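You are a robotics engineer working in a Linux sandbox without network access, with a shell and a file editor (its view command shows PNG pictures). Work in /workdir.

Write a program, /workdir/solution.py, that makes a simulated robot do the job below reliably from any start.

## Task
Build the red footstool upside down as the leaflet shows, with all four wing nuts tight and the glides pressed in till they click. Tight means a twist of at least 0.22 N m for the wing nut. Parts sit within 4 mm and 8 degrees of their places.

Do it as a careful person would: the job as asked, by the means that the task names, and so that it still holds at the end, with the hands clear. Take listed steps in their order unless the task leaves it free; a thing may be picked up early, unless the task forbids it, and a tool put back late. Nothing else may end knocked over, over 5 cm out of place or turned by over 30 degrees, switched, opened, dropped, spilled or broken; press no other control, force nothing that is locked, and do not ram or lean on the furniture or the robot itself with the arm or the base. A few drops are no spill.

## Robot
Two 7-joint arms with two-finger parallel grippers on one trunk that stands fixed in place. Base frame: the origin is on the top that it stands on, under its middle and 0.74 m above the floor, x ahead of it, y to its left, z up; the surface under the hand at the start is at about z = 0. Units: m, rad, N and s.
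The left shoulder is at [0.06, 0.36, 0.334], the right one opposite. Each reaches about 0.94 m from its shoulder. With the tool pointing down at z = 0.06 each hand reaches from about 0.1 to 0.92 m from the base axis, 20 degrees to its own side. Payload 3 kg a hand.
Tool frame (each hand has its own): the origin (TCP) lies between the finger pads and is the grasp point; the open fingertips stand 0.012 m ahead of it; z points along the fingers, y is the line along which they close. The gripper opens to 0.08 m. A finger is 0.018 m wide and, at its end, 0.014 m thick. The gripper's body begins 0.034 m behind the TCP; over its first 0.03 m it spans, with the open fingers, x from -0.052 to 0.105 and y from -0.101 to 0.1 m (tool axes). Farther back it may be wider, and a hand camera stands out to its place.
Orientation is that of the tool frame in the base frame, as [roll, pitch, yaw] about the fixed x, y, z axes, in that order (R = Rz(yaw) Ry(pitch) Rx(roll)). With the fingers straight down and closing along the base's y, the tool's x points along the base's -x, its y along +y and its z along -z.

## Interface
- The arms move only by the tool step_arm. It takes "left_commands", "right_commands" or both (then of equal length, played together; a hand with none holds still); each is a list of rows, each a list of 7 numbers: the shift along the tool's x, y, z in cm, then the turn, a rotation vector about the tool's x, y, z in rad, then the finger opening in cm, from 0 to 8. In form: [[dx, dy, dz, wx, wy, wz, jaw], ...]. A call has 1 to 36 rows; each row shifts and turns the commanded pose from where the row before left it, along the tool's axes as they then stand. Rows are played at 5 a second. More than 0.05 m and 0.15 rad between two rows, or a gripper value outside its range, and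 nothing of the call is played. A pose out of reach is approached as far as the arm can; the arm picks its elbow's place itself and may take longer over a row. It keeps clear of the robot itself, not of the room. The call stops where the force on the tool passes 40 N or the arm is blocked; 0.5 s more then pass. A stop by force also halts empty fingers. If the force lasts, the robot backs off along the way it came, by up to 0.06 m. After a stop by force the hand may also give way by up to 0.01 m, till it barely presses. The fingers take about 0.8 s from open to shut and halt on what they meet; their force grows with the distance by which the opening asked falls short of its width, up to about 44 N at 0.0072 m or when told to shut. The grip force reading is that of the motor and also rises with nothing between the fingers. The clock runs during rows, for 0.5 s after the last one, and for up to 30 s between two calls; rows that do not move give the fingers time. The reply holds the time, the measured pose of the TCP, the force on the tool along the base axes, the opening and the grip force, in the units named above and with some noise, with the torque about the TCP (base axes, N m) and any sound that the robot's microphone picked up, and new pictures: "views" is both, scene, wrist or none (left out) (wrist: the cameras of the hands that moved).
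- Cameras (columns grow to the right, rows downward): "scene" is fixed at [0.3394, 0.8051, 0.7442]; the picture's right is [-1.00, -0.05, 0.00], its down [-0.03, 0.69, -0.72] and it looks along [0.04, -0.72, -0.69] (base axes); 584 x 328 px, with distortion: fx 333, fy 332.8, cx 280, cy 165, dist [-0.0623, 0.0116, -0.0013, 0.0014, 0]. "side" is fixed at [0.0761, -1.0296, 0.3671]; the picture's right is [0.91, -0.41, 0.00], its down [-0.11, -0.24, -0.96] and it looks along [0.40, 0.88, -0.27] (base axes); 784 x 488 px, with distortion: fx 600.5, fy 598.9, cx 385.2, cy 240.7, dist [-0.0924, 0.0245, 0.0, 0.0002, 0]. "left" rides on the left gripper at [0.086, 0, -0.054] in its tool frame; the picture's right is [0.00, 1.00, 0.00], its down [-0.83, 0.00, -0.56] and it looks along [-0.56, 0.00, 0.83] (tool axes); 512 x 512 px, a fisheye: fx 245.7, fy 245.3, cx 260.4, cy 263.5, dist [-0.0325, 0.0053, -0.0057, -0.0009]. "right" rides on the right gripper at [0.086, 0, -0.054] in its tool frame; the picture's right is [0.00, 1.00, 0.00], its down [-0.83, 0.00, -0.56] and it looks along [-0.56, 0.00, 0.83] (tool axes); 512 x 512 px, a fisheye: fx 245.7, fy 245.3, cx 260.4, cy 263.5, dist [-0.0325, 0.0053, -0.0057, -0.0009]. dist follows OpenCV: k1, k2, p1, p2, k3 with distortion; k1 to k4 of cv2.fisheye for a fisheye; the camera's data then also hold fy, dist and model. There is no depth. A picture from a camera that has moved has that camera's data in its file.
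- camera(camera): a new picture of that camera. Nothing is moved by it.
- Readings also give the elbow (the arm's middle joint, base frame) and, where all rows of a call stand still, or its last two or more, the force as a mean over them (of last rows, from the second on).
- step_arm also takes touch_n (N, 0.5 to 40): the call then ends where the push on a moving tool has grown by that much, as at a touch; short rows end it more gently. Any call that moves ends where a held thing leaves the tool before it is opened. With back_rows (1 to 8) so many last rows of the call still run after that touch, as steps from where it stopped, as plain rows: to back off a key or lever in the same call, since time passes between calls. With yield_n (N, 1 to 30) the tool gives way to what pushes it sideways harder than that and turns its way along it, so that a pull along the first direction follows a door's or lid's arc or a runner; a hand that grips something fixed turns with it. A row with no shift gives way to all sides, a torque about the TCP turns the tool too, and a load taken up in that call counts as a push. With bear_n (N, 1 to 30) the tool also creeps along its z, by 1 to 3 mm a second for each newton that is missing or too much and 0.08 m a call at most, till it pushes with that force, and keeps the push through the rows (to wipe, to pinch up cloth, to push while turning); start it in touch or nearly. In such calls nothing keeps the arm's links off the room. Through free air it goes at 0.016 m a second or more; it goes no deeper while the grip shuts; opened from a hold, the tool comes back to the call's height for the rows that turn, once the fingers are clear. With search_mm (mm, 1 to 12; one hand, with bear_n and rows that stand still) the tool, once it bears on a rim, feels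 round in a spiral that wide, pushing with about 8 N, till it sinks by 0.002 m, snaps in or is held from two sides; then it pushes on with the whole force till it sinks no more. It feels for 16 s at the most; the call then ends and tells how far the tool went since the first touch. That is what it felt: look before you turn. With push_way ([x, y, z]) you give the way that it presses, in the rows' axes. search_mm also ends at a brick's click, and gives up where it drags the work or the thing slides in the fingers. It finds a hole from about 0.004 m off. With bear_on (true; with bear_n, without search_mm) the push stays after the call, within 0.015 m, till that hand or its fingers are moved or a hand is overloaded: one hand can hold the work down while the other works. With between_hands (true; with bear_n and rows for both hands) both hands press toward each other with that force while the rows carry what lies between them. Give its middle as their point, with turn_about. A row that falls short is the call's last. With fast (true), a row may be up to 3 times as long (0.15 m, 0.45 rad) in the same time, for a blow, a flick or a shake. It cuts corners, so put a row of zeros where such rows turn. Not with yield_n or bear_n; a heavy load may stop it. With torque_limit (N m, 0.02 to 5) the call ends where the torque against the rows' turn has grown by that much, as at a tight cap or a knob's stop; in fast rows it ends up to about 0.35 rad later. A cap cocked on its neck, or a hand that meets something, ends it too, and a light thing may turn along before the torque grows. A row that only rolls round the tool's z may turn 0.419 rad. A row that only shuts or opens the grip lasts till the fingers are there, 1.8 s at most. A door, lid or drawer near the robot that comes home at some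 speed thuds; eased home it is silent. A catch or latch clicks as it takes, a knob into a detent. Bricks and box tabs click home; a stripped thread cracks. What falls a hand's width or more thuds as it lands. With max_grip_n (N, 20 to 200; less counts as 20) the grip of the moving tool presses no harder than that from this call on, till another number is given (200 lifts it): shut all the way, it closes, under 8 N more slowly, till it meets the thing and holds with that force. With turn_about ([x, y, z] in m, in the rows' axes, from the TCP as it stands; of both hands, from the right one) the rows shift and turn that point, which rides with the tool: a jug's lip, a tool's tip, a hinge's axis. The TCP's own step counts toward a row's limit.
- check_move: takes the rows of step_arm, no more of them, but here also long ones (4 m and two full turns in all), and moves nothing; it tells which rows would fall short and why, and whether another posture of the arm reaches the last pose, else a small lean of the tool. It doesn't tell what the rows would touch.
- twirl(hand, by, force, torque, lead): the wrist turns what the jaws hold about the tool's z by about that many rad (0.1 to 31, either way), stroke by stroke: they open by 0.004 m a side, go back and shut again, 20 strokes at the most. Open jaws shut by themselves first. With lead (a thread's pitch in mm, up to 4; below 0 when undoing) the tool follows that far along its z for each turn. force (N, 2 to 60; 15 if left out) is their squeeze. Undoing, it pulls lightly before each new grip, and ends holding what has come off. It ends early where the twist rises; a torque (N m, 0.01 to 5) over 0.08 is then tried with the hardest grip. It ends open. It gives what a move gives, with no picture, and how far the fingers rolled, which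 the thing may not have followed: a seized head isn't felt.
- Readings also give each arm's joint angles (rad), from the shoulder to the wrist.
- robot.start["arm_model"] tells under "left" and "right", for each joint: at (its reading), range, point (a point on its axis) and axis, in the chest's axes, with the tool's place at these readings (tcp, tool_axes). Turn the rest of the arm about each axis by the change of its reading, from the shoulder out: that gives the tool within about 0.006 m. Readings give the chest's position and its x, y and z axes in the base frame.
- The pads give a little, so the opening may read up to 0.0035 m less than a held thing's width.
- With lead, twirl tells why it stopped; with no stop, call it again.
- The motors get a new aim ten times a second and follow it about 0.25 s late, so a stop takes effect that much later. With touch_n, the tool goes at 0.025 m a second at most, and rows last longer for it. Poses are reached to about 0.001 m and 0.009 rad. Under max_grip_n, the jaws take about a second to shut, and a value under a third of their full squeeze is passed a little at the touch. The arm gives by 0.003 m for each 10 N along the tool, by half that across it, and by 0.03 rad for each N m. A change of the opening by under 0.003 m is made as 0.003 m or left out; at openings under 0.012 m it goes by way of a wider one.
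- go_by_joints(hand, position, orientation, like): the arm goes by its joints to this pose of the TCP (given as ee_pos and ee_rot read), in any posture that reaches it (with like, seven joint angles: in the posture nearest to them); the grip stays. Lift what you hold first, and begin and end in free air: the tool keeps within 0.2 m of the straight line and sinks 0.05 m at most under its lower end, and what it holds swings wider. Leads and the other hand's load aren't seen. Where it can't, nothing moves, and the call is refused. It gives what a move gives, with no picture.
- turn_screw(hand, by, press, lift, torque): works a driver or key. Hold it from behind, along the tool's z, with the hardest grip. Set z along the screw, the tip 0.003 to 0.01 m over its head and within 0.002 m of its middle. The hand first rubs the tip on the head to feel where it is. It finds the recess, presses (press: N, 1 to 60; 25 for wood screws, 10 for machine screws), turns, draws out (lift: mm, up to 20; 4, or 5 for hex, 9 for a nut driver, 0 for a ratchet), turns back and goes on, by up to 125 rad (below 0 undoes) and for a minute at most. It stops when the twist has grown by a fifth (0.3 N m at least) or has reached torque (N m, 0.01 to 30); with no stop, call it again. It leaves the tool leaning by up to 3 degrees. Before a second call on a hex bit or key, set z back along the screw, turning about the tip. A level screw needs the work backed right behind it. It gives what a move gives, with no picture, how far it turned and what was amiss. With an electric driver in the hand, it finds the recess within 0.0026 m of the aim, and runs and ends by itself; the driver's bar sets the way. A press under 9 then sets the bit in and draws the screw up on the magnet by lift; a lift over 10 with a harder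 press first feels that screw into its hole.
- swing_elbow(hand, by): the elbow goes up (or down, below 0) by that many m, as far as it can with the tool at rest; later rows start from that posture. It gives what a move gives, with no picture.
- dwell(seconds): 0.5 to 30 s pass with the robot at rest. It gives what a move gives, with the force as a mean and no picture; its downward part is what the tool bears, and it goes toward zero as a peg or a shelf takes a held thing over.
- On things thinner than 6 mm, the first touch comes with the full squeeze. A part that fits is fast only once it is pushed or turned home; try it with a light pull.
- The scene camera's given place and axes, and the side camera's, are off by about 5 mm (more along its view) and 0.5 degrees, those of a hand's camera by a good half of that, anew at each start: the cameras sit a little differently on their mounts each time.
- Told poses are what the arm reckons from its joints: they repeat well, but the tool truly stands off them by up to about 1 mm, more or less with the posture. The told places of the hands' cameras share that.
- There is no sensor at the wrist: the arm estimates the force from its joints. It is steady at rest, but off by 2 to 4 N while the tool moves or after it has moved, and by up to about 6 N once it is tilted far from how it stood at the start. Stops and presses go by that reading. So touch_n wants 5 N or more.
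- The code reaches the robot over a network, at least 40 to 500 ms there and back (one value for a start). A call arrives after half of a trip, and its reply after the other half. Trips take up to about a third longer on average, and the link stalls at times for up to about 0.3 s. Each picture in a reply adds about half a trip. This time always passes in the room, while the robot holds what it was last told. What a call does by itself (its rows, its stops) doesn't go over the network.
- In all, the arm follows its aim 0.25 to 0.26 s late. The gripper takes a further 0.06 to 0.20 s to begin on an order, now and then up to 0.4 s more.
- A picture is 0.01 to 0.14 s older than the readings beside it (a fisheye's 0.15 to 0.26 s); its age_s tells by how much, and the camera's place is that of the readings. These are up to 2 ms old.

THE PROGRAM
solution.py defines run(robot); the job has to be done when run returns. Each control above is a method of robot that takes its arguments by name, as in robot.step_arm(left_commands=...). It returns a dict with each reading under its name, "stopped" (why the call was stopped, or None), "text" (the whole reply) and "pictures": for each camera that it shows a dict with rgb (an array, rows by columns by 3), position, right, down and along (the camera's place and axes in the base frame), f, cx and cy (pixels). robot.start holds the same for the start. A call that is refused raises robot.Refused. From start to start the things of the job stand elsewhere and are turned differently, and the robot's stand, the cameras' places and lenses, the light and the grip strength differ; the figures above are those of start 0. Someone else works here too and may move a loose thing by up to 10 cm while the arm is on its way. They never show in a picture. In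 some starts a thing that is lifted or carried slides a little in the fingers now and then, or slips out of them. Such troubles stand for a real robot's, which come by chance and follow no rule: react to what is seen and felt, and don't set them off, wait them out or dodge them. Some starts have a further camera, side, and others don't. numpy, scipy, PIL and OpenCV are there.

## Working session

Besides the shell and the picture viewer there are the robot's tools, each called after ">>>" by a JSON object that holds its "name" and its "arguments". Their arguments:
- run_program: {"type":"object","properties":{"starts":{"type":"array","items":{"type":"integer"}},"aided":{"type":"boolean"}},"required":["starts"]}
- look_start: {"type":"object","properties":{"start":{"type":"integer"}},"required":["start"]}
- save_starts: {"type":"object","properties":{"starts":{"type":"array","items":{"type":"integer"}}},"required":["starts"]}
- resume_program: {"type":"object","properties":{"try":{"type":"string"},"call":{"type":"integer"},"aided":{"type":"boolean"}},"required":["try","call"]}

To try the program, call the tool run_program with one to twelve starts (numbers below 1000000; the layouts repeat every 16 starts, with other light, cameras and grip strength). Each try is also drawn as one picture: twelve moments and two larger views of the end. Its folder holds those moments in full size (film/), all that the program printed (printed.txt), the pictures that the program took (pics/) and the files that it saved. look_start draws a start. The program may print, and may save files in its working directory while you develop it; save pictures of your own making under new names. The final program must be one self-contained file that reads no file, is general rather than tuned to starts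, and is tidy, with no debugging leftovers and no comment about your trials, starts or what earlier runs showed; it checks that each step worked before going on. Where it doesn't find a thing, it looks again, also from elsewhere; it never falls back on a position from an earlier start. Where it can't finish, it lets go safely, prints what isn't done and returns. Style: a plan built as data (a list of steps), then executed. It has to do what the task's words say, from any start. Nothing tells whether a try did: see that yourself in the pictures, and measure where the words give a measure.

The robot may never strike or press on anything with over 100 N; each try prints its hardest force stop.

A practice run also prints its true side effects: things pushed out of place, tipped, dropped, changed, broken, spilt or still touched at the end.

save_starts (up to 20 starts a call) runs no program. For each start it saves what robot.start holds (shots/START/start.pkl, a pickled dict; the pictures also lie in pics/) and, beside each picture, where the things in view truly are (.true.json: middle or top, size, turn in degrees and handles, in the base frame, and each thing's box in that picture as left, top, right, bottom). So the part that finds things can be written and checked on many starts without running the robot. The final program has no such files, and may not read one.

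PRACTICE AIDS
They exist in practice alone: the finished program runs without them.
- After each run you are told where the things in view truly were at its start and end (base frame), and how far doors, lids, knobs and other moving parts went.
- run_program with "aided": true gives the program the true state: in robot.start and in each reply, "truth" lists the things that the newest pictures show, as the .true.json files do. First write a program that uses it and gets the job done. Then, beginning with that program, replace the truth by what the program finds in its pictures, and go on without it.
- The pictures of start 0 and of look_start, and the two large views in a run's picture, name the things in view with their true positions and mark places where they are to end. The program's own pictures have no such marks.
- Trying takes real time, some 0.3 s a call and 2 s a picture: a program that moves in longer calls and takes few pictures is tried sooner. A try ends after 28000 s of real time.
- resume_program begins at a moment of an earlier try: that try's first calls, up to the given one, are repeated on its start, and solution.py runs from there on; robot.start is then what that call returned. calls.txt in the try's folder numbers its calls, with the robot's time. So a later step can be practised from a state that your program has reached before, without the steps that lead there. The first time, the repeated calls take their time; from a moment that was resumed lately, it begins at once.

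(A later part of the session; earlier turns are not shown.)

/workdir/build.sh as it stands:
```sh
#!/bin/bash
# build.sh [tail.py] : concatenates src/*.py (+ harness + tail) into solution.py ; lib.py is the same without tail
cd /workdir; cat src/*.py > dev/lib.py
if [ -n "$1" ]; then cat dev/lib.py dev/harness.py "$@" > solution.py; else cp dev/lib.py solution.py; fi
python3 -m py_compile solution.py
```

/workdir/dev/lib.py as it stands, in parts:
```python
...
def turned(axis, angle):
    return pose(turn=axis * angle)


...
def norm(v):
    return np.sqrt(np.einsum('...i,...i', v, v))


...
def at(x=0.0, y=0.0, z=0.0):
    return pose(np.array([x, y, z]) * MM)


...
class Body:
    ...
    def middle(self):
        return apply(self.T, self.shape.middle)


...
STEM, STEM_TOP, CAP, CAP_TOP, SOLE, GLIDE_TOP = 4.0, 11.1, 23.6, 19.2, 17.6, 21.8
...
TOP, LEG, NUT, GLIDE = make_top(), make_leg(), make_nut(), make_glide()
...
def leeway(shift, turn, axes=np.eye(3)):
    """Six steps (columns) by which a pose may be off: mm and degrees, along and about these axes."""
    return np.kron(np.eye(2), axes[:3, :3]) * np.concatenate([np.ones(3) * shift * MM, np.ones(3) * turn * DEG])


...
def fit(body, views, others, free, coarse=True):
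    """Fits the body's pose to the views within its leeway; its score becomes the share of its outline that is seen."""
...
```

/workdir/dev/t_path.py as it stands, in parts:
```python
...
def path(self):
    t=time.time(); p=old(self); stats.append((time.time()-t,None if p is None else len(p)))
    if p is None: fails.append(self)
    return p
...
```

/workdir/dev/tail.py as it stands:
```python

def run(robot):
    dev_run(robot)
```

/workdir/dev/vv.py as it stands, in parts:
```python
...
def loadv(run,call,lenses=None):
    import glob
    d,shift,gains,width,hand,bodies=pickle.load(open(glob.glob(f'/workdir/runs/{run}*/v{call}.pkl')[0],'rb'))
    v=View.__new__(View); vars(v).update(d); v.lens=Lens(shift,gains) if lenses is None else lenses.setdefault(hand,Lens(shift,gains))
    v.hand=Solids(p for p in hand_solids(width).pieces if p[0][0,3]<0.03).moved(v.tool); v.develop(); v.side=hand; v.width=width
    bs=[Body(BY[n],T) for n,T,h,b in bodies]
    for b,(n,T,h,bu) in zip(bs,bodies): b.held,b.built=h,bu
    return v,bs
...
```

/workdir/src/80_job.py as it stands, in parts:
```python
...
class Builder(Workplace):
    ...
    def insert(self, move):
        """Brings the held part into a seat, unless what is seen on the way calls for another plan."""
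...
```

View /workdir/pics/tmp.png

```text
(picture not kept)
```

```bash
cd /workdir; cat src/45_find.py
```

```text
# ---------------------------------------------------------------- finding things

class Hull:
    """For each cell of a region, how well it has a colour in all the views that show it."""

    def __init__(self, views, colour, known, region, pitch=0.003, strict=1.2):
        self.low, self.pitch = np.array(region[0]), pitch
        blocks = np.ceil((np.array(region[1]) - self.low) / pitch / 4).astype(int)
        masks, depths = [self.verdicts(v, colour, pitch) for v in views], [v.depths(known) for v in views]

        def poll(cells, judge, leave):
            votes = np.zeros((len(cells), 2))
            for view, mask, depth in zip(views, masks, depths):
                alive = np.flatnonzero(votes[:, 1] < leave)
                points = self.low + cells[alive] * pitch
                pixels, far = view.project(points), norm(points - view.T[:3, 3])
                column, row = (pixels // 4).astype(int).clip(0, len(depth) - 1).T
                votes[alive] += (far < depth[row, column] + 0.008)[:, None] * judge(view, mask, pixels, far)
            return votes[:, 0] * (votes[:, 1] < leave), votes[:, 1]

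        def nearby(view, mask, pixels, far):
            away = cv2.distanceTransform(np.uint8(mask[..., 1] > 0.5), cv2.DIST_L2, 3)
            near = view.read(pixels, away) * far < 3.2 * pitch * view.focus[0]
            return np.stack([near, ~near], 1)

        cells = np.indices(blocks).reshape(3, -1).T * 4
        cells = cells[poll(cells + 1.5, nearby, 1.5)[0] >= min(2, len(views))]
        cells = (cells[:, None] + np.indices((4, 4, 4)).reshape(3, -1).T).reshape(-1, 3)
        hits, misses = poll(cells, lambda view, mask, pixels, far: view.read(pixels, mask), 2.5 / strict)
        value = np.exp(-strict * misses) * ramp(hits, 0.6 if len(views) > 1 else 0, min(1.8, len(views)))
        self.grid = np.zeros(blocks * 4 + 2, np.uint8)
        self.grid[tuple(cells.T + 1)] = value * 255
        self.points = self.low + cells[value > 0.3] * pitch
        for body in known:
            self.clear(body)

    @staticmethod
    def verdicts(view, colour, pitch):
        """How far each pixel speaks for the colour and how far against it; glare speaks for nothing."""
        like, light = likeness(colour, view.tones), view.tones[..., 0]
        if colour == 'white' and pitch < 0.005:
            like *= ramp(light * 100 / cv2.medianBlur(np.uint8((light * 100).clip(1, 255)), 61), 1.08, 1.2)
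        glare = ramp(light, 1.25, 1.4) * (colour in ('wood', 'brass'))
        return np.float32(np.stack([like, (1 - like) * (1 - glare)], -1))

    def cells(self, points):
        cells = ((points - self.low) / self.pitch + 1.5).astype(np.int32)
        return tuple(cells[..., k].clip(0, self.grid.shape[k] - 1) for k in range(3))

    def clear(self, body, margin=0.003):
        near = np.flatnonzero(norm(self.points - body.middle) < body.shape.radius + margin)
        near = near[body.shape.solids.distance(apply(inv(body.T), self.points[near])) < margin]
        self.grid[self.cells(self.points[near])] = 0
        self.points = np.delete(self.points, near, 0)

    def match(self, turns, places, points):
        return self.grid[self.cells(np.einsum('nij,mj->nmi', turns, points, optimize=True) + places[:, None])].mean(1) / 255

    def propose(self, shape, probes, rests, rng, count=40000):
        """Poses at which the shape fills the hull best, one for each place; rests None allows any turn and height."""
        inside, outside = (p - shape.middle for p in probes)
        if rests is None:
            points, turns = self.points, Rotation.random(count, rng).as_matrix()
        else:
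            points, rest = self.points, np.array(rests)[rng.integers(len(rests), size=count)]
            turns = (spin(rng.uniform(0, 2 * np.pi, count)) @ rest)[:, :3, :3]
            heights = rest[:, 2, :3] @ shape.middle + rest[:, 2, 3]
            levels = np.unique((heights + turns[:, 2] @ inside[0]).round(3))
            points = points[np.abs(points[:, 2:] - levels).min(1) < 1.5 * self.pitch]
        if not len(points):
            return []
        places = points[rng.integers(len(points), size=count)] - turns @ inside[0]
        loose = np.ones(6) if rests is None else np.array([1, 1, 0, 0, 0, 1])
        if rests is not None:
            places[:, 2] = heights
        keep = np.argsort(0.5 * self.match(turns, places, outside[:8]) - self.match(turns, places, inside[:12]))[:2500]
        turns, places = turns[keep], places[keep]
        for spread in (0.006, 0.004, 0.003, 0.002, 0.001, 0):
            worth = self.match(turns, places, inside) - 0.7 * self.match(turns, places, outside)
            order, best = np.argsort(-worth), []
            while len(order) and len(best) < 10:
                near = norm(places[order] - places[order[0]]) < 0.02
                best.append(order[near][:4 if spread else 1])
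                order = order[~near]
            best = np.concatenate(best)
            steps = rng.normal(size=(len(best), 30, 6)) * loose * spread * (np.arange(30) > 0)[:, None]
            turns, places, worth = turns[best], places[best], worth[best]
            if spread:
                turns = Rotation.from_rotvec(steps[..., 3:].reshape(-1, 3) / shape.radius).as_matrix() @ np.repeat(turns, 30, 0)
                places = (places[:, None] + steps[..., :3]).reshape(-1, 3)
        return [pose(place, rotvec(turn)) @ pose(-shape.middle) for turn, place in zip(turns[worth > 0.25], places[worth > 0.25])]


def spread_out(points, count):
    """So many of the points, the first near their middle and each next as far from the others as can be."""
    chosen, far = [], -norm(points - points.mean(0))
    for k in range(count):
        chosen.append(points[far.argmax()])
        far = np.minimum(far if k else np.inf, norm(points - chosen[-1]))
    return np.array(chosen)


def probes_of(shape):
    """Points that have the shape's colour, and points next to them that have not."""
    if shape is TOP:
        return [spread_out(np.array([e.point for e in outline(rectangle(x, y), FELT)]), 50) for x, y in ((283, 213), (255, 184))]
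    if shape is LEAFLET:
        rims = [np.array([e.point for e in outline(rectangle(240 + d, 420 + d, 120), 0) if e.point[0] < 0.2]) for d in (-16, 30)]
        return [spread_out(apply(turned(Y, -60 * DEG), rim), 50) for rim in rims]
    if shape is GLIDE:
        return [np.concatenate([ring(count) * r + Z * z for count, r, z in rings]) * MM
                for rings in (((1, 0, 16), (6, 9, 19), (6, 9, 12), (5, 5, 20), (5, 6, 12)), ((12, 17, 16), (6, 9, 30), (6, 9, 2)))]
    inside, outside = shape.cloud - shape.normals * 0.0017, shape.cloud + shape.normals * 0.006
    return spread_out(inside[shape.solids.distance(inside) < -0.001], 50), spread_out(outside[shape.solids.distance(outside) > 0.005], 80)


def resting(shape, axis, angle):
    T = turned(axis, angle * DEG)
    return raised(T, -apply(T, shape.cloud)[:, 2].min())


UPRIGHT, ROUND = np.eye(4), range(0, 360, 30)
RESTS = {shape: [UPRIGHT] + [resting(shape, X, angle) for angle in angles] for shape, angles in (
    (LONG_RAIL, (90, -90, 180)), (NOTCHED_RAIL, (90, -90, 180)), (LONG_CLEAT, (90, -90)), (SHORT_CLEAT, (90, -90)), (NUT, (85, -85)))}
RESTS[GLIDE] = [UPRIGHT] + [resting(GLIDE, Y, angle) for angle in (50, 90, 180)]
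STOCK = {TOP: 1, LEAFLET: 1, PLATE: 1, LEG: 4, LONG_RAIL: 2, BAR: 1, LONG_CLEAT: 1, SHORT_CLEAT: 1, NOTCHED_RAIL: 2, NUT: 4, GLIDE: 4}
PROBES = {shape: probes_of(shape) for shape in STOCK}
ON_TABLE, ANYHOW = leeway((3, 3, 0.1), (0.05, 0.05, 3)), leeway(3, 4)


def laid(shape, rest, place, yaw):
    """The pose of a thing that rests so on the table, with its middle over a place."""
    return pose((*place[:2], 0), Z * yaw * DEG) @ pose(apply(rest, shape.middle) * (-1, -1, 0)) @ rest


def on_table(body):
    """Whether the body lies on the table in one of its usual resting poses."""
    level = twins(body)[0][2]
    return any(np.abs((level - rest[2]) * (1, 1, 1, 10)).max() < 0.012 for rest in RESTS.get(body.shape, [UPRIGHT]))


def twins(body):
    """The poses that show the body just as it is."""
    if body.shape is GLIDE:
        level = body.T @ turned(Z, np.arctan2(-body.T[2, 1], -body.T[2, 0]))
        return [level @ turned(Z, a * DEG) for a in range(0, 360, 15)]
    if body.shape in (LONG_CLEAT, SHORT_CLEAT):
        return sorted([body.T, body.T @ at(z=CLEAT_TOP) @ turned(X, np.pi)], key=lambda T: -T[2, 2])
    return [body.T]


def overlap(a, b):
    """The share of one body's surface that lies well inside the other."""
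    if norm(a.middle - b.middle) > a.shape.radius + b.shape.radius:
        return 0.0
    return max((q.shape.solids.distance(apply(inv(q.T) @ p.T, (p.shape.cloud - 0.002 * p.shape.normals)[::5])) < 0).mean()
               for p, q in ((a, b), (b, a)))


def slot_shades(leg, views, others):
    """For each side of a leg's block, how much darker its middle is than its flanks, and how well that is seen."""
    shades, weights = np.zeros((2, 4))
    points = np.array([(BLOCK / 2 + 0.7, y, z) for y in (0, -12, 12) for z in np.linspace(SLOT_FOOT + 8, BLOCK_TOP - 5, 8)]) * MM
    for k, view in itertools.product(range(4), views):
        T = leg.T @ turned(Z, k * np.pi / 2)
        spots = apply(T, points)
        facing = unit(view.T[:3, 3] - spots[4]) @ T[:3, 0]
        if facing > 0.15:
            seen = view.shows(spots, [b for b in others if b is not leg] + [leg], -3e-4).reshape(3, -1).all(0)
            light = np.log(view.read(view.project(spots))[:, 0] + 0.05).reshape(3, -1)[:, seen]
            weight = facing * 0.3 / norm(view.T[:3, 3] - spots[4]) / 8
            shades[k] += weight * (light[1:].min(0) - light[0]).clip(-0.2, 0.5).sum()
            weights[k] += weight * seen.sum()
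    return shades / np.maximum(weights, 1e-6), weights


def turn_to_slots(leg, views, others, bias=0.0):
    """Turns a leg's model so that its slots lie where the dark stripes are, with a bias to stay; tells how sure that is."""
    shades, weights = slot_shades(leg, views, others)
    evidence = (shades - 0.1).clip(-0.1, 0.1) / 0.1 * weights
    pairs = evidence + np.roll(evidence, -1) + (bias, 0, 0, 0)
    leg.T = leg.T @ turned(Z, pairs.argmax() * np.pi / 2)
    return np.diff(np.sort(pairs))[-1]


def tumbled(body, views, others):
    """The body; or, where a small part on the table matches clearly better in another resting pose, that one."""
    shape = body.shape
    if shape not in (NUT, GLIDE) or body.middle[2] > 0.03 or body.score > 0.6:
        return body
    trials = [fit(Body(shape, laid(shape, rest, body.middle, yaw)), views, others, leeway((3, 3, 0.1), (0.05, 0.05, 10)))
              for rest in RESTS[shape] for yaw in ((0,) if shape is GLIDE and abs(rest[2, 2]) > 0.99 else ROUND)]
    return max([body] + trials, key=lambda b: b.score + 0.12 * (b is body))


def ends_of(shape):
    return shape.middle + np.outer((-1, 1), X * shape.cloud[:, 0].max())


def slid(body, views, others, free):
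    """The body; or, where a long part matches poorly there and well farther along its length, with an end in view, that one."""
    if body.shape not in LONG_PARTS or body.score > 0.65:
        return body
    trials = [fit(Body(body.shape, body.T @ at(x)), views, others, free) for x in (-100, -75, -50, -25, 25, 50, 75, 100)]
    trials = [b for b in trials if any(view.shows(apply(b.T, ends_of(b.shape)), others).any() for view in views)]
    return max([body] + trials, key=lambda b: max(b.score + 0.15, 0.5) if b is body else b.score)


def settle(body, views, others, free):
    """Fits a newly found body, also turned over in the ways that leave its bulk the same."""
    fit(body, views, others, free)
    if body.shape is LEG:
        turn_to_slots(body, views, others)
        return fit(body, views, others, free, coarse=False)
    if body.shape in (LONG_RAIL, NOTCHED_RAIL) and free is ANYHOW:
        twin = Body(body.shape, body.T @ at(z=RAIL_TOP) @ turned(X, np.pi))
        return max(body, fit(twin, views, others, free, coarse=False), key=lambda b: b.score)
    return body


def table_ends(views):
    """The y at which the grey table ends on the right and on the left."""
    ys = np.arange(-0.9, 0.9, 0.01)
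    spots = np.stack(np.meshgrid(np.arange(0.05, 0.6, 0.02), ys, [0]), -1).reshape(-1, 3)
    grey, shown = np.zeros((2, len(ys)))
    for view in views:
        seen = view.shows(spots)
        grey += (seen * likeness('grey', view.read(view.project(spots)))).reshape(len(ys), -1).sum(1)
        shown += seen.reshape(len(ys), -1).sum(1)
    beyond = ndimage.median_filter(grey / (shown + 1), 5) < 0.25
    return max(ys[beyond & (ys < -0.4)], default=-0.9), min(ys[beyond & (ys > 0.4)], default=0.9)


def discover(shapes, views, bodies, fixed, region, rng, least):
    """Looks in the views for those things of these shapes that the bodies lack and adds them; gives the doubtful rest."""
    def lacking(shape):
        return STOCK[shape] - sum(b.shape is shape for b in bodies)

    def candidates(shape, rests):
        poses = hull.propose(shape, PROBES[shape], rests, rng)
        poses = [T for T in poses if all(np.greater(gap(T, R), (0.005, 0.15)).any() for R in tried)][:lacking(shape) + 1]
        tried.extend(poses)
        return [settle(Body(shape, T), views, bodies + fixed, ANYHOW if rests is None else ON_TABLE) for T in poses]

    def admit(body, score):
        if lacking(body.shape) and all(overlap(body, b) < 0.15 for b in bodies):
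            (bodies if body.score > score else doubtful).append(body)
        return body in bodies

    doubtful = []
    for colour in dict.fromkeys(shape.colour for shape in shapes):
        kinds = [shape for shape in shapes if shape.colour == colour and lacking(shape)]
        large = TOP in kinds or LEAFLET in kinds
        hull = kinds and Hull(views, colour, bodies + fixed, region, *((0.005, 0.4) if large else ()))
        for upright, shape in itertools.product((True,) if large else (True, False), kinds):
            tried = []
            for _ in range(STOCK[shape] + 1):
                modes = [[UPRIGHT]] if upright else [[rest] for rest in RESTS.get(shape, [UPRIGHT])] + [None]
                found = [body for rests in modes * (lacking(shape) > 0) for body in candidates(shape, rests)]
                for body in sorted(found, key=lambda b: -b.score - 0.06 * on_table(b)):
                    if admit(body, least + 0.15 * (upright and not large)):
                        hull.clear(body)
    ranked, doubtful, chances = sorted(doubtful, key=lambda b: -b.score), [], []
    for body in ranked:
        rivals = [b for b in chances if b.shape is body.shape]
        if len(rivals) < 3 * lacking(body.shape) and all(overlap(body, b) < 0.15 for b in bodies + rivals):
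            chances.append(body)
            admit(tumbled(body, views, bodies + fixed), least)
    return [b for b in doubtful if lacking(b.shape) and all(overlap(b, other) < 0.15 for other in bodies)]
```

```bash
cd /workdir; cat src/40_view.py | sed -n 130,279p; cat src/70_shop.py
```

```text
        across = unit(np.cross(way, eye - point))
        across *= np.where((across * out).sum(1) < 0, -1, 1)[:, None]
        keep = (norm(np.cross(way, unit(eye - point))) > 0.3) & ~shape.solids.hides(point + across * 3e-4 * rim[:, None], eye, -4e-4)
        keep[keep] = view.shows(apply(body.T, point[keep]), [b for b in others if b is not body], 5e-4)
        self.local, self.rim, colour = point[keep], rim[keep], colour[keep]
        self.points, way, across = apply(body.T, self.local), way[keep] @ body.T[:3, :3].T, across[keep] @ body.T[:3, :3].T
        self.pixels, ahead, aside = view.project(self.points + np.stack([0 * way, way, across]) * 1e-4)
        along = unit(ahead - self.pixels)
        self.normals = along[:, ::-1] * (1, -1)
        scale = ((aside - self.pixels) * self.normals).sum(1) / 1e-4
        self.normals *= np.sign(scale)[:, None]
        self.pull = across * np.abs(scale)[:, None]  # px across the edge for each metre that the point moves
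        self.offsets = np.arange(-reach, reach + 0.1, self.STEP)
        wide = np.arange(-reach - 2, reach + 2.1, self.STEP)
        tones = view.read(self.pixels[:, None, None] + wide[:, None, None] * self.normals[:, None, None]
                          + np.array([-1, 0, 1])[:, None] * along[:, None, None]).mean(2)
        self.inside, self.outside = tones[:, :-8], tones[:, 8:]
        level = tones[:, :, 0].mean(1, keepdims=True) + 0.25
        self.strength = norm(tones[:, 5:-3] - tones[:, 3:-5]) / level
        for name in set(colour) - {'any'}:
            inside, outside = self.inside[colour == name], self.outside[colour == name]
            if name == 'dark':
                proper = ramp((outside[..., 0] + 0.05) / (inside[..., 0] + 0.05), 1.0, 1.15)
            else:
                inside, outside = (likeness(shape.colour if name == 'own' else name, t) for t in (inside, outside))
                proper = inside * (1 - 0.6 * outside * (name != 'pale'))
            self.strength[colour == name] *= 0.15 + 0.85 * proper
        self.firm = np.where(colour == 'any', 0.5, 1.0)

    def __len__(self):
        return len(self.points)

    def by_body(self):
        """How the edges move across themselves as the body shifts and turns about its middle, in base axes."""
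        return np.hstack([self.pull, np.cross(self.points - self.body.middle, self.pull)])

    def by_camera(self):
        T = self.view.T
        return -np.hstack([self.pull @ T[:3, :3], np.cross(self.points - T[:3, 3], self.pull) @ T[:3, :3]])

    def peaks(self, width):
        """The likeliest edge near each sample: how far off it is, and how clear from 0 to 1."""
        s, rows = self.strength, np.arange(len(self))
        crest = (s[:, 1:-1] >= s[:, :-2]) & (s[:, 1:-1] > s[:, 2:])
        k = (crest * s[:, 1:-1] * np.exp(-0.5 * (self.offsets[1:-1] / width) ** 2)).argmax(1)
        a, b, c = (s[rows, k + i] for i in range(3))
        found = self.offsets[k + 1] + self.STEP * (0.5 * (a - c) / np.minimum(a - 2 * b + c, -1e-6)).clip(-1, 1)
        return found, crest[rows, k] * ramp(b, 0.03, 0.2)


def nudge(body, step):
    middle = body.middle
    body.T = pose(middle + step[:3], step[3:]) @ pose(-middle) @ body.T


def strayed(body, home):
    """The step that has led from the pose home to the body's."""
    return np.concatenate([body.middle - apply(home, body.shape.middle), rotvec(body.T @ inv(home))])


def leeway(shift, turn, axes=np.eye(3)):
    """Six steps (columns) by which a pose may be off: mm and degrees, along and about these axes."""
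    return np.kron(np.eye(2), axes[:3, :3]) * np.concatenate([np.ones(3) * shift * MM, np.ones(3) * turn * DEG])


def seek(body, views, others, free):
    """Moves the body to where its edges match best within about twice its leeway."""
    traces = [t for t in (Trace(body, v, others, 0) for v in views) if len(t)]
    if not traces:
        return
    reach = int(np.clip(2.2 * np.percentile(np.concatenate([norm(t.by_body() @ free) for t in traces]), 90), 3, 40))
    traces = [Trace(body, t.view, others, reach) for t in traces]
    moves = np.concatenate([t.by_body() @ free for t in traces]) / Trace.STEP
    strength = np.tanh(np.concatenate([t.strength for t in traces]) / 0.25)
    pick = np.random.default_rng(0).permutation(len(moves))[:300]
    moves, strength, rng = np.float32(moves[pick]), strength[pick], np.random.default_rng(1)
    trials, starts = np.vstack([np.zeros(6), rng.normal(size=(1500, 6))]), np.arange(len(pick)) * strength.shape[1]
    for spread in (0.4, 0.2, 0.1, 0.05, 0):
        blurred = ndimage.gaussian_filter1d(strength, max(1.0, spread * reach * 0.6), axis=1)
        blurred[:, [0, -1]] = blurred.mean()
        index = (np.float32(trials) @ moves.T + reach / Trace.STEP + 0.5).clip(0, strength.shape[1] - 1).astype(np.int32)
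        worth = blurred.ravel()[index + starts].mean(1) * (1 - 0.006 * (trials ** 2).sum(1))
        best = trials[np.argsort(-worth)[:25]]
        trials = np.vstack([best, np.repeat(best, 24, 0) + rng.normal(size=(600, 6)) * spread])
    nudge(body, free @ best[0])


def equations(trace, width):
    """Offsets of the picture's edges from the model's, and the weights that they deserve."""
    found, clear = trace.peaks(width)
    return found, clear * trace.firm / (1 + (found / (0.4 * width)) ** 2) ** 2


def fit(body, views, others, free, coarse=True):
    """Fits the body's pose to the views within its leeway; its score becomes the share of its outline that is seen."""
    home = body.T
    if coarse:
        seek(body, views, others, free)
    for width in (2.5, 1.8, 1.3, 1.3):
        traces = [t for t in (Trace(body, v, others, 4) for v in views) if len(t)]
        if not traces:
            body.score = 0.0
            return body
        views, J = [t.view for t in traces], np.concatenate([t.by_body() for t in traces]) @ free
        found, weight = np.hstack([equations(t, width) for t in traces])
        nudge(body, free @ np.linalg.solve(J.T * weight @ J + np.eye(6), J.T * weight @ found
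                                           - np.linalg.solve(free, strayed(body, home))))
    found, clear = np.hstack([t.peaks(1.3) for t in traces])
    worth = np.concatenate([t.firm ** 2 for t in traces])[:, None] \
        * (unit(np.concatenate([t.pull for t in traces])) @ body.T[:3, :3]) ** 2
    met, due = np.sqrt(clear) * ramp(np.abs(found), 1.5, 0.7) @ worth, worth.sum(0)
    overall = met.sum() / (due.sum() + 3)
    body.score = float(overall + ((met + 2 * overall) / (due + 2)).min()) / 2
    return body


def calibrate(bodies, views, others, widths=(4, 3, 2.5, 2, 1.5, 1.3, 1.3)):
    """Fits bodies that rest on the table and the places of the cameras together."""
    lenses, homes = list({id(v.lens): v.lens for v in views}.values()), [b.T for b in bodies]
    owners = bodies + lenses + views
    column = {id(owner): 6 * k + np.arange(6) for k, owner in enumerate(owners)}
    spread = np.concatenate([np.diag(leeway((5, 5, 0.1), (0.05, 0.05, 5)))] * len(bodies)
                            + [np.diag(leeway(4, 0.3))] * len(lenses) + [np.diag(leeway(0.1, 0.02))] * len(views))
    for width in widths:
        state = np.concatenate([strayed(b, home) for b, home in zip(bodies, homes)] + [o.shift for o in lenses + views])
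        H, g = np.diag(spread ** -2), -state / spread ** 2
        for body, view in itertools.product(bodies, views):
            trace = Trace(body, view, others, int(2 * width) + 1)
            if len(trace):
                found, weight = equations(trace, width)
                J = np.hstack([trace.by_body(), trace.by_camera(), trace.by_camera()])
                k = np.concatenate([column[id(owner)] for owner in (body, view.lens, view)])
                H[np.ix_(k, k)] += J.T * weight @ J
                g[k] += J.T * weight @ found
        steps = np.linalg.solve(H, g).reshape(-1, 6)
        for body, step in zip(bodies, steps):
            nudge(body, step)
        for owner, step in zip(lenses + views, steps[len(bodies):]):
            owner.shift = owner.shift + step


def balance(views):
    """Takes the colour cast out of one camera's views: the table is grey."""
    table = np.stack(np.meshgrid(np.arange(0.08, 0.56, 0.02), np.arange(-0.44, 0.45, 0.02), [0]), -1).reshape(-1, 3)
    colours = np.concatenate([v.read(v.project(table[v.shows(table)]), v.rgb) for v in views]) + 1.0
    casts = np.log(colours / colours.mean(1, keepdims=True))
    usual = norm(casts - np.median(casts, 0)) < 0.08
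    views[0].lens.gains = np.float32(np.exp(-np.median(casts[usual], 0)))
    for view in views:
        view.develop()


# ---------------------------------------------------------------- the workplace: what is known of it, and looking at it

STAND = Shape('stand', None, [rod(108, (0, 64), at(-3)), rod(80, (64, 90), at(-3)), box((-105, 73), 56, (88, 112)),
                              box(56, 56, (0, 900), at(-3, 0, 105) @ turned(Y, -0.25)),
                              *(box((-95, 68), 192, (0, 20), at(0, y)) for y in (-360, 360))], step=0.008)  # with the arms' feet
HEAD = Shape('head', None, [box((-400, -20), 260, (760, 1250))], step=0.02)
UNSEEN = Shape('unseen', None, [box((-100, 860), 1700, (230, 232)), box((600, 860), 1100, (300, 302))], step=0.02)
NEXT_TABLE = Shape('next table', None, [box((-50, 800), 340, (60, 62)), box((540, 800), 270, (0, 280))], step=0.015)
SURVEY = [((0.60, 0.36, 0.36), 30, 25), ((0.45, 0.10, 0.34), -80, 20), ((0.22, 0.05, 0.36), -80, 34),
          ((0.44, 0.12, 0.34), 80, 10), ((0.35, 0.54, 0.34), 80, 30)]  # the left hand's place, yaw and pitch
LOOKOUTS = [np.array([x, y, 0]) for x in (0.14, 0.36, 0.56) for y in (-0.55, -0.28, 0, 0.28, 0.55)]
PARKED = np.array([1.05, -0.8, 0, 0.9, 0, 1.6, -0.5])
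PARTS = [LEG, LONG_RAIL, LONG_CLEAT, SHORT_CLEAT, NOTCHED_RAIL, NUT, GLIDE]
SEEN = 0.5  # the score from which a thing counts as found


class Workplace:
    """The two arms and the things on the table."""

    def __init__(self, robot):
        self.arms, self.rng = [Arm(robot, hand) for hand in HANDS], np.random.default_rng(0)
        self.active, self.bodies, self.built = self.arms[0], [], {}
        self.fixed = [Body(shape, np.eye(4)) for shape in (STAND, HEAD, UNSEEN)]
        self.ends, self.wall = (-0.72, 0.72), 0.77  # the table's y at its ends and x at the wall, till they are seen
        self.hints = []   # bodies that may be where the missing things are
        self.lost = {}    # where a thing of each shape was last missed
        self.visits = []  # the places that have been searched since

    @property
    def top(self):
        return next(b for b in self.bodies if b.shape is TOP)

    @property
    def things(self):
        return self.bodies + self.fixed[:1]

    def loose(self, *shapes):
        return [b for shape in shapes for b in self.bodies if b.shape is shape and b not in self.built.values()]

    def lacks(self, shape):
        return sum(b.shape is shape for b in self.bodies) < STOCK[shape]

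    def lose(self, body):
        self.bodies.remove(body)
        self.hints.append(Body(body.shape, body.T, 1.0))
        self.lost[body.shape], self.visits = body.middle, []

    def other(self, arm):
        return self.arms[1 - self.arms.index(arm)]

    def room(self, arm, bodies=None, parked=True):
        """What the arm has to keep clear of while the other one is parked, or else stays where it is."""
        other = copy.copy(self.other(arm))
        other.q = PARKED if parked else other.q
        return Room(arm, other, [b for b in bodies or self.bodies if b is not arm.held] + self.fixed, self.wall)

    def follow_path(self, arm, q):
        for _ in range(6):
            room = self.room(arm, parked=False)
            path = Passage(room, arm.q, q, arm.gripper, arm.load, self.rng).search() if np.abs(arm.q - q).max() > 0.01 else []
            if path is None:
                break
            if all(arm.swing(station, room) for station in path) or np.less(gap(arm.T, arm.chain.frames(q)[7]), (0.003, 0.03)).all():
                return
        arm.barred.append(q)
        raise Trouble(f'the {arm.hand} arm finds no free path')

    def travel(self, arm, q):
        """Brings the arm to a posture, once the other one is parked."""
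        if np.abs(self.other(arm).q - PARKED).max() > 0.3:
            self.follow_path(self.other(arm), PARKED)
        self.active = arm
        self.follow_path(arm, q)

    def look(self, arm, load=None):
        reply = arm.play([arm.aim] * 2, views='wrist')
        balls = [np.column_stack([a.chain.balls(a.chain.frames(a.q)), BALL_RADIUS])[:-3 if a is arm else None] for a in self.arms]
        balls += [BASE_BALLS + (*a.chain.shoulder[:2], 0, 0) for a in self.arms]
        balls.append(np.column_stack([apply(self.other(arm).T, HAND_BALLS[:, :3]), HAND_BALLS[:, 3]]))
        if arm.hand not in reply['pictures']:
            raise Trouble(f'the {arm.hand} camera gave no picture')
        return View(reply['pictures'][arm.hand], arm.lens, arm.T, arm.width, np.concatenate(balls), load)

    def look_from(self, arm, q):
        self.travel(arm, q)
        return self.look(arm, arm.load)

    def look_around(self, place, high=0.24):
        """Up to three views of a place from different sides, by the hand that suits it best."""
        choices = []
        for arm in [self.active] if self.active.held else self.arms:
            room, solids, stops = self.room(arm), arm.solids, []
            for yaw, (lean, rise) in itertools.product(ROUND, ((0.4, 0), (0.6, 0.08))):
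                T = hand_down((*place[:2], high + rise), yaw * DEG) @ pose((lean * (high + rise + 0.054) - 0.086, 0, 0))
                cost, q = room.posture(T, 0, arm.gripper, arm.q) if room.around_tool(T, solids) > 0.02 else (np.inf, None)
                stops += [(cost + 4 * rise + 0.25 * np.abs(q - arm.q).max(), apply(T, (0.086, 0, 0)), q)] if cost < 3 else []
            chosen = [min(stops, key=lambda stop: stop[0])] if stops else []
            while chosen and len(chosen) < 3:
                chosen.append(min(stops, key=lambda s: s[0] - 20 * min(0.6 * high, *(norm(s[1] - c[1]) for c in chosen))))
            if chosen:
                spread = min(norm(a[1] - b[1]) for a, b in itertools.combinations(chosen, 2))
                choices.append((sum(c[0] for c in chosen) - 30 * min(spread, 0.6 * high) + (arm is not self.active), arm, chosen))
        if not choices:
            raise Trouble('no hand reaches a place to look from')
        _, arm, chosen = min(choices, key=lambda choice: choice[0])
        order = min(itertools.permutations(q for _, _, q in chosen), key=lambda qs: np.abs(np.diff([arm.q, *qs], axis=0)).max(1).sum())
        return [self.look_from(arm, q) for q in order]

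    def search(self, shapes, views, low=(-1, -1, 0), high=(1, 1, 0.22), least=SEEN):
        """Searches the views for the missing things of these shapes, within a box on the table."""
        region = np.maximum(low, (-0.1, self.ends[0], 0)), np.minimum(high, (0.86, self.ends[1], 1))
        self.hints += discover(shapes, views, self.bodies, self.fixed[:1], region, self.rng, least)
        self.hints = [hint for hint in self.hints if self.lacks(hint.shape)]

    def refit(self, body, views, *leeways):
        """Fits a known body anew, with a later leeway only where that matches clearly better; gives the fitted copy."""
        others = [b for b in self.things if b is not body]
        trials = [fit(Body(body.shape, body.T), views, others, free) for free in leeways]
        return tumbled(max(enumerate(trials), key=lambda trial: trial[1].score - 0.08 * trial[0])[1], views, others)

    def shift_top(self, T):
        for body in self.built.values():
            body.T = T @ inv(self.top.T) @ body.T
        self.top.T = T

    def see_top(self, views):
        """Fits the top anew, and moves what is built on it along; tells whether it was seen."""
        self.shift_top(pose((*self.top.T[:2, 3], 0), Z * yaw_of(self.top.T)))
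        stool = [self.top, *self.built.values()]
        others = [b for b in self.things if b not in stool]
        rough = fit(Body(Assembly(stool), self.top.T), views, others, leeway((6, 6, 0.7), (0.2, 0.2, 2)))
        stayed, moved = (fit(Body(TOP, T), views, others + stool[1:], leeway((1, 1, 0.5), (0.2, 0.2, 0.3)), coarse=False)
                         for T in (self.top.T, rough.T))
        shifted = stayed.score < 0.7 and np.greater(gap(rough.T, self.top.T), (0.003, 0.02)).any()
        seen = moved if shifted or moved.score > stayed.score + 0.08 else stayed
        if max(seen.score, rough.score) > 0.4:
            self.shift_top(seen.T)
        return max(seen.score, rough.score) > 0.4

    def find_top(self, views):
        """Looks for the top anywhere on the table."""
        found = []
        discover([TOP], views, found, self.fixed[:1], ((0, -0.6, 0.05), (0.8, 0.6, 0.085)), self.rng, 0.2)
        if not found:
            raise Trouble('the top is not to be seen')
        return found[0]

    def review(self, place, high=0.24):
        """Looks around a place, checks the things that should be there, and searches it for those that are missing."""
        self.visits.append(place * (1, 1, 0))
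        views = self.look_around(place, high)
        if norm(place[:2] - self.top.T[:2, 3]) < 0.25 and not self.see_top(views) and not self.active.held:
            T = self.find_top(views).T
            self.shift_top(T @ turned(Z, np.pi * (T[:3, 0] @ self.top.T[:3, 0] < 0)))
            self.see_top(views)
        for body in [b for b in self.loose(*PARTS, PLATE, BAR) if b is not self.active.held]:
            others = [b for b in self.things if b is not body]
            if norm(body.middle[:2] - place[:2]) < 0.2 and sum(v.shows(body.middle[None], others)[0] for v in views) > 1:
                seen = self.refit(body, views, ON_TABLE if on_table(body) else ANYHOW)
                body.T = seen.T
                if seen.score < SEEN - 0.1:
                    self.lose(body)
        self.hints = [hint for hint in self.hints if norm(hint.middle[:2] - place[:2]) > 0.06]
        self.search([PLATE, BAR] + PARTS, views, (*(place[:2] - 0.3), 0), (*(place[:2] + 0.3), 0.26))
        return views

    def find(self, shape, effort):
        """Looks for what is lacking of a shape at so many places at the most, the likeliest first."""
        last = self.lost.get(shape, self.top.middle)
        for k in range(effort):
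            hint = max((h for h in self.hints if h.shape is shape and h.score > 0.3), key=lambda h: h.score, default=None)
            if not self.lacks(shape):
                return
            if hint and k % 3 < 2:
                self.hints.remove(hint)
                self.review(hint.middle, 0.24 if k == 0 else 0.16)
            else:
                self.review(min(LOOKOUTS, key=lambda place: norm(place - last) + sum(norm(place - v) < 0.1 for v in self.visits)))

    def survey(self):
        """Finds the things on the table, and how the cameras sit on the hands."""
        views = []
        for arm in self.arms:
            arm.ceiling = 0.36
            arm.rise()
        for arm, side in zip(self.arms, (1, -1)):
            for (x, y, z), yaw, pitch in SURVEY:
                T = hand_down((x, y * side, z), yaw * side * DEG, pitch * DEG)
                views.append(self.look_from(arm, self.room(arm).posture(T, 0, arm.gripper, arm.q)[1]))
            balance(views[-len(SURVEY):])
        self.ends = table_ends(views)
        self.bodies = [self.find_top(views)]
        calibrate(self.bodies, views, self.things, (6, 5, 4, 3, 2.5, 2, 1.5))
        self.search([LEAFLET], views, (0.4, -1, 0), least=0.3)
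        self.search([PLATE, LEG, LONG_RAIL, BAR, LONG_CLEAT, SHORT_CLEAT, NOTCHED_RAIL], views)
        calibrate([b for b in self.bodies if on_table(b) and b.shape is not LEAFLET], views, self.things, (2.5, 2, 1.5, 1.3))
        self.search([NUT, GLIDE], views)
        self.wall = np.clip(max(apply(b.T, b.shape.cloud)[:, 0].max() for b in self.bodies) + 0.005, self.wall, 0.85)
        self.fixed[2:] = [Body(NEXT_TABLE, pose((0, y + 0.22 * np.sign(y), 0))) for y in self.ends]
        return views
```

```bash
cd /workdir; ./build.sh dev/tail.py; cd dev; cat > /tmp/t.py <<'E'
import sys; sys.path.insert(0,'/workdir/dev')
from vv import *
for c in (964,966,970,974,977,982,1065,1071,1073,1075):
    v,bs=loadv('039_start111',c)
    gs=[b for b in bs if b.shape is GLIDE]
    g=min(gs,key=lambda b:norm(b.middle-(v.tool[:3,3] if c<1000 else (0.364,-0.23,0.24))))
    others=[b for b in bs if b is not g]
    out=[]
    for flip in (0,1):
        T=g.T@at(z=STEM_TOP+GLIDE_TOP)@turned(X,np.pi) if flip else g.T
        for free in (leeway(1.5,2),leeway(3,10)):
            b=fit(Body(GLIDE,T),[v],others,free)
            out.append(f'{b.score:.2f} z{b.middle[2]*1000:.0f} up{b.T[2,2]:.2f}')
    print(c,out)
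E
OMP_NUM_THREADS=1 python3 /tmp/t.py
```

```text
964 ['0.54 z13 up-0.01', '0.53 z13 up0.13', '0.63 z12 up-0.00', '0.64 z13 up-0.01']
966 ['0.48 z12 up-0.01', '0.51 z13 up-0.05', '0.58 z11 up-0.00', '0.61 z13 up-0.02']
970 ['0.43 z77 up-0.01', '0.52 z76 up-0.11', '0.47 z76 up0.00', '0.53 z77 up0.02']
974 ['0.41 z266 up1.00', '0.46 z266 up1.00', '0.46 z276 up-1.00', '0.45 z275 up-1.00']
977 ['0.32 z253 up1.00', '0.33 z253 up1.00', '0.38 z262 up-1.00', '0.36 z262 up-1.00']
982 ['0.63 z235 up1.00', '0.35 z236 up1.00', '0.57 z244 up-1.00', '0.64 z244 up-1.00']
1065 ['0.58 z234 up1.00', '0.17 z233 up0.99', '0.60 z244 up-1.00', '0.60 z245 up-1.00']
1071 ['0.00 z233 up1.00', '0.00 z233 up1.00', '0.00 z244 up-1.00', '0.00 z244 up-1.00']
1073 ['0.00 z233 up1.00', '0.00 z233 up1.00', '0.00 z244 up-1.00', '0.00 z244 up-1.00']
1075 ['0.00 z233 up1.00', '0.00 z233 up1.00', '0.00 z244 up-1.00', '0.00 z244 up-1.00']
```

```bash
cd /workdir; sed -n 1,128p src/40_view.py; du -sh runs; ls runs | tail -30 | tr '\n' ' '
```

```text
# ---------------------------------------------------------------- pictures

TONES = np.array([(1 / 3, 1 / 3, 1 / 3), (1, 0, -1), (1, -1, 0)], np.float32)  # brightness, warmth, redness
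RIM = 250  # px; the fisheye's picture ends here


def ramp(value, low, high):
    return ((value - low) / (high - low)).clip(0, 1)


def likeness(colour, tones):
    """How far tones, with the table's brightness as 1, look like a colour."""
    light, warm, red = np.moveaxis(tones, -1, 0)
    warm, red = warm / (light + 0.1), red / (light + 0.1)
    if colour == 'wood':
        return ramp(warm, 0.12, 0.26) * ramp(red - 0.7 * warm, 0.04, -0.02)
    if colour == 'brass':
        return ramp(warm, 0.15, 0.35) * ramp(red - 0.41 * warm, 0.04, 0.0)
    if colour == 'red':
        return ramp(red, 0.15, 0.35) * ramp(red - 0.7 * warm, -0.02, 0.03)
    if colour == 'white':
        return ramp(light, 1.0, 1.3) * ramp(np.abs(warm), 0.3, 0.18)
    if colour == 'pale':
        return ramp(np.abs(warm), 0.4, 0.25)
    return ramp(np.abs(warm) + np.abs(red), 0.16, 0.08) * ramp(light, 0.3, 0.5)  # grey


@dataclass
class Lens:
    """How a hand's camera truly sits, against where it is told to be, and its colour cast."""
    shift: np.ndarray = field(default_factory=lambda: np.zeros(6))
    gains: np.ndarray = field(default_factory=lambda: np.ones(3, np.float32))


class View:
    """One picture of a hand's camera, with what of the robot stands in the way."""

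    def __init__(self, picture, lens, tool, opening, balls, load=None):
        self.rgb, self.lens, self.tool, self.balls = picture['rgb'], lens, tool, balls
        self.told = pose(picture['position'])
        left, _, right = np.linalg.svd(np.array([picture['right'], picture['down'], picture['along']]).T)
        self.told[:3, :3] = left @ right
        self.focus, self.centre = np.array([picture['f'], picture['fy']]), np.array([picture['cx'], picture['cy']])
        self.bend = np.append(picture['dist'][::-1], 1)
        self.hand = Solids([p for p in hand_solids(opening).pieces if p[0][0, 3] < 0.03] + (load.pieces if load else [])).moved(tool)
        self.shift = np.zeros(6)
        self.develop()

    def develop(self):
        tones = (self.rgb * self.lens.gains) @ TONES.T
        light, warm, _ = tones[40:330:4, 60:450:4].reshape(-1, 3).T
        grey = np.abs(warm) < 0.12 * light
        self.tones = tones / max(60, np.percentile(light[grey], 70) if grey.any() else 0)

    @property
    def T(self):
        shift = self.lens.shift + self.shift
        return self.told @ pose(shift[:3], shift[3:])

    def project(self, points):
        c = apply(inv(self.T), points)
        off = np.maximum(norm(c[..., :2]), 1e-9)
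        angle = np.arctan2(off, c[..., 2]).clip(max=1.3)
        return self.centre + self.focus * c[..., :2] * (angle * np.polyval(self.bend, angle ** 2) / off)[..., None]

    def rays(self, pixels):
        flat = (pixels - self.centre) / self.focus
        angle = off = np.maximum(norm(flat), 1e-9)
        for _ in range(6):
            angle = (off / np.polyval(self.bend, angle ** 2)).clip(max=1.3)
        return np.concatenate([flat * (np.sin(angle) / off)[..., None], np.cos(angle)[..., None]], -1) @ self.T[:3, :3].T

    def read(self, pixels, image=None):
        image, flat = self.tones if image is None else image, np.float32(pixels).reshape(-1, 2)
        rows = np.resize(flat, (len(flat) // 1024 + 1, 1024, 2))
        values = cv2.remap(image, rows, None, cv2.INTER_LINEAR, borderMode=cv2.BORDER_REPLICATE)
        return values.reshape(-1, *image.shape[2:])[:len(flat)].reshape(pixels.shape[:-1] + image.shape[2:])

    def depths(self, bodies):
        """How far the view reaches before it meets the robot or these bodies, for each square of 4 pixels."""
        eye, size = self.T[:3, 3], self.rgb.shape[0] // 4
        way = self.rays(np.mgrid[:size, :size][::-1].reshape(2, -1).T * 4 + 1.5)
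        to = self.balls[:, :3] - eye
        along = way @ to.T
        hit = (norm(to) ** 2 - along ** 2 < self.balls[:, 3] ** 2) & (along > -self.balls[:, 3])
        depth = np.where(hit, along - self.balls[:, 3], 9).min(1)
        depth[self.hand.hides(eye + 0.25 * way, eye, 0.001)] = 0
        for body in bodies:
            cloud = apply(body.T, body.shape.cloud)
            column, row = (self.project(cloud) // 4).astype(int).clip(0, size - 1).T
            np.minimum.at(depth, row * size + column, norm(cloud - eye))
        depth[norm(np.mgrid[:size, :size].reshape(2, -1).T * 4 + 2 - 2.0 * size) > RIM] = 0
        return cv2.erode(np.float32(depth).reshape(size, size), np.ones((3, 3), np.uint8))

    def shows(self, points, bodies=(), grow=0.0):
        """Which points are in the picture, and hidden neither by the robot nor by these bodies."""
        seen, eye = norm(self.project(points) - np.array(self.rgb.shape[1::-1]) / 2) < RIM, self.T[:3, 3]
        if not seen.any():
            return seen
        way, depth = unit(points - eye), norm(points - eye)

        def meet(spheres):
            to = spheres[:, :3] - eye
            along = way @ to.T
            return (norm(to) ** 2 - along ** 2 < spheres[:, 3] ** 2) & (along > -spheres[:, 3]), along - depth[:, None]

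        hit, beyond = meet(self.balls)
        seen &= ~(hit & (beyond < 0)).any(1)
        seen[seen] = ~self.hand.hides(points[seen], eye, 0.001)
        spheres = np.array([(*b.middle, b.shape.radius + grow) for b in bodies]).reshape(-1, 4)
        hit, beyond = meet(spheres)
        hit &= beyond < spheres[:, 3]
        for k in np.flatnonzero(hit[seen].any(0)):
            test, into = seen & hit[:, k], inv(bodies[k].T)
            seen[test] = ~bodies[k].shape.solids.hides(apply(into, points[test]), apply(into, eye), grow)
        return seen


# ---------------------------------------------------------------- fitting models to the edges in pictures

class Trace:
    """The edges that a body should show in a view, and how strong the picture's edges are across each."""
    STEP = 0.5

    def __init__(self, body, view, others, reach):
        self.body, self.view, shape, eye = body, view, body.shape, apply(inv(body.T), view.T[:3, 3])
13G	runs
034_start37 034_start39 034_start41 034_start45 035_start58 035_start63 036_start49 036_start51 036_start54 036_start56 036_start60 036_start79 037_start67 037_start70 037_start72 037_start74 037_start76 037_start95 038_start105 038_start107 038_start108 038_start109 038_start97 038_start99 039_start100 039_start104 039_start111 039_start115 039_start122 039_start124 
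```

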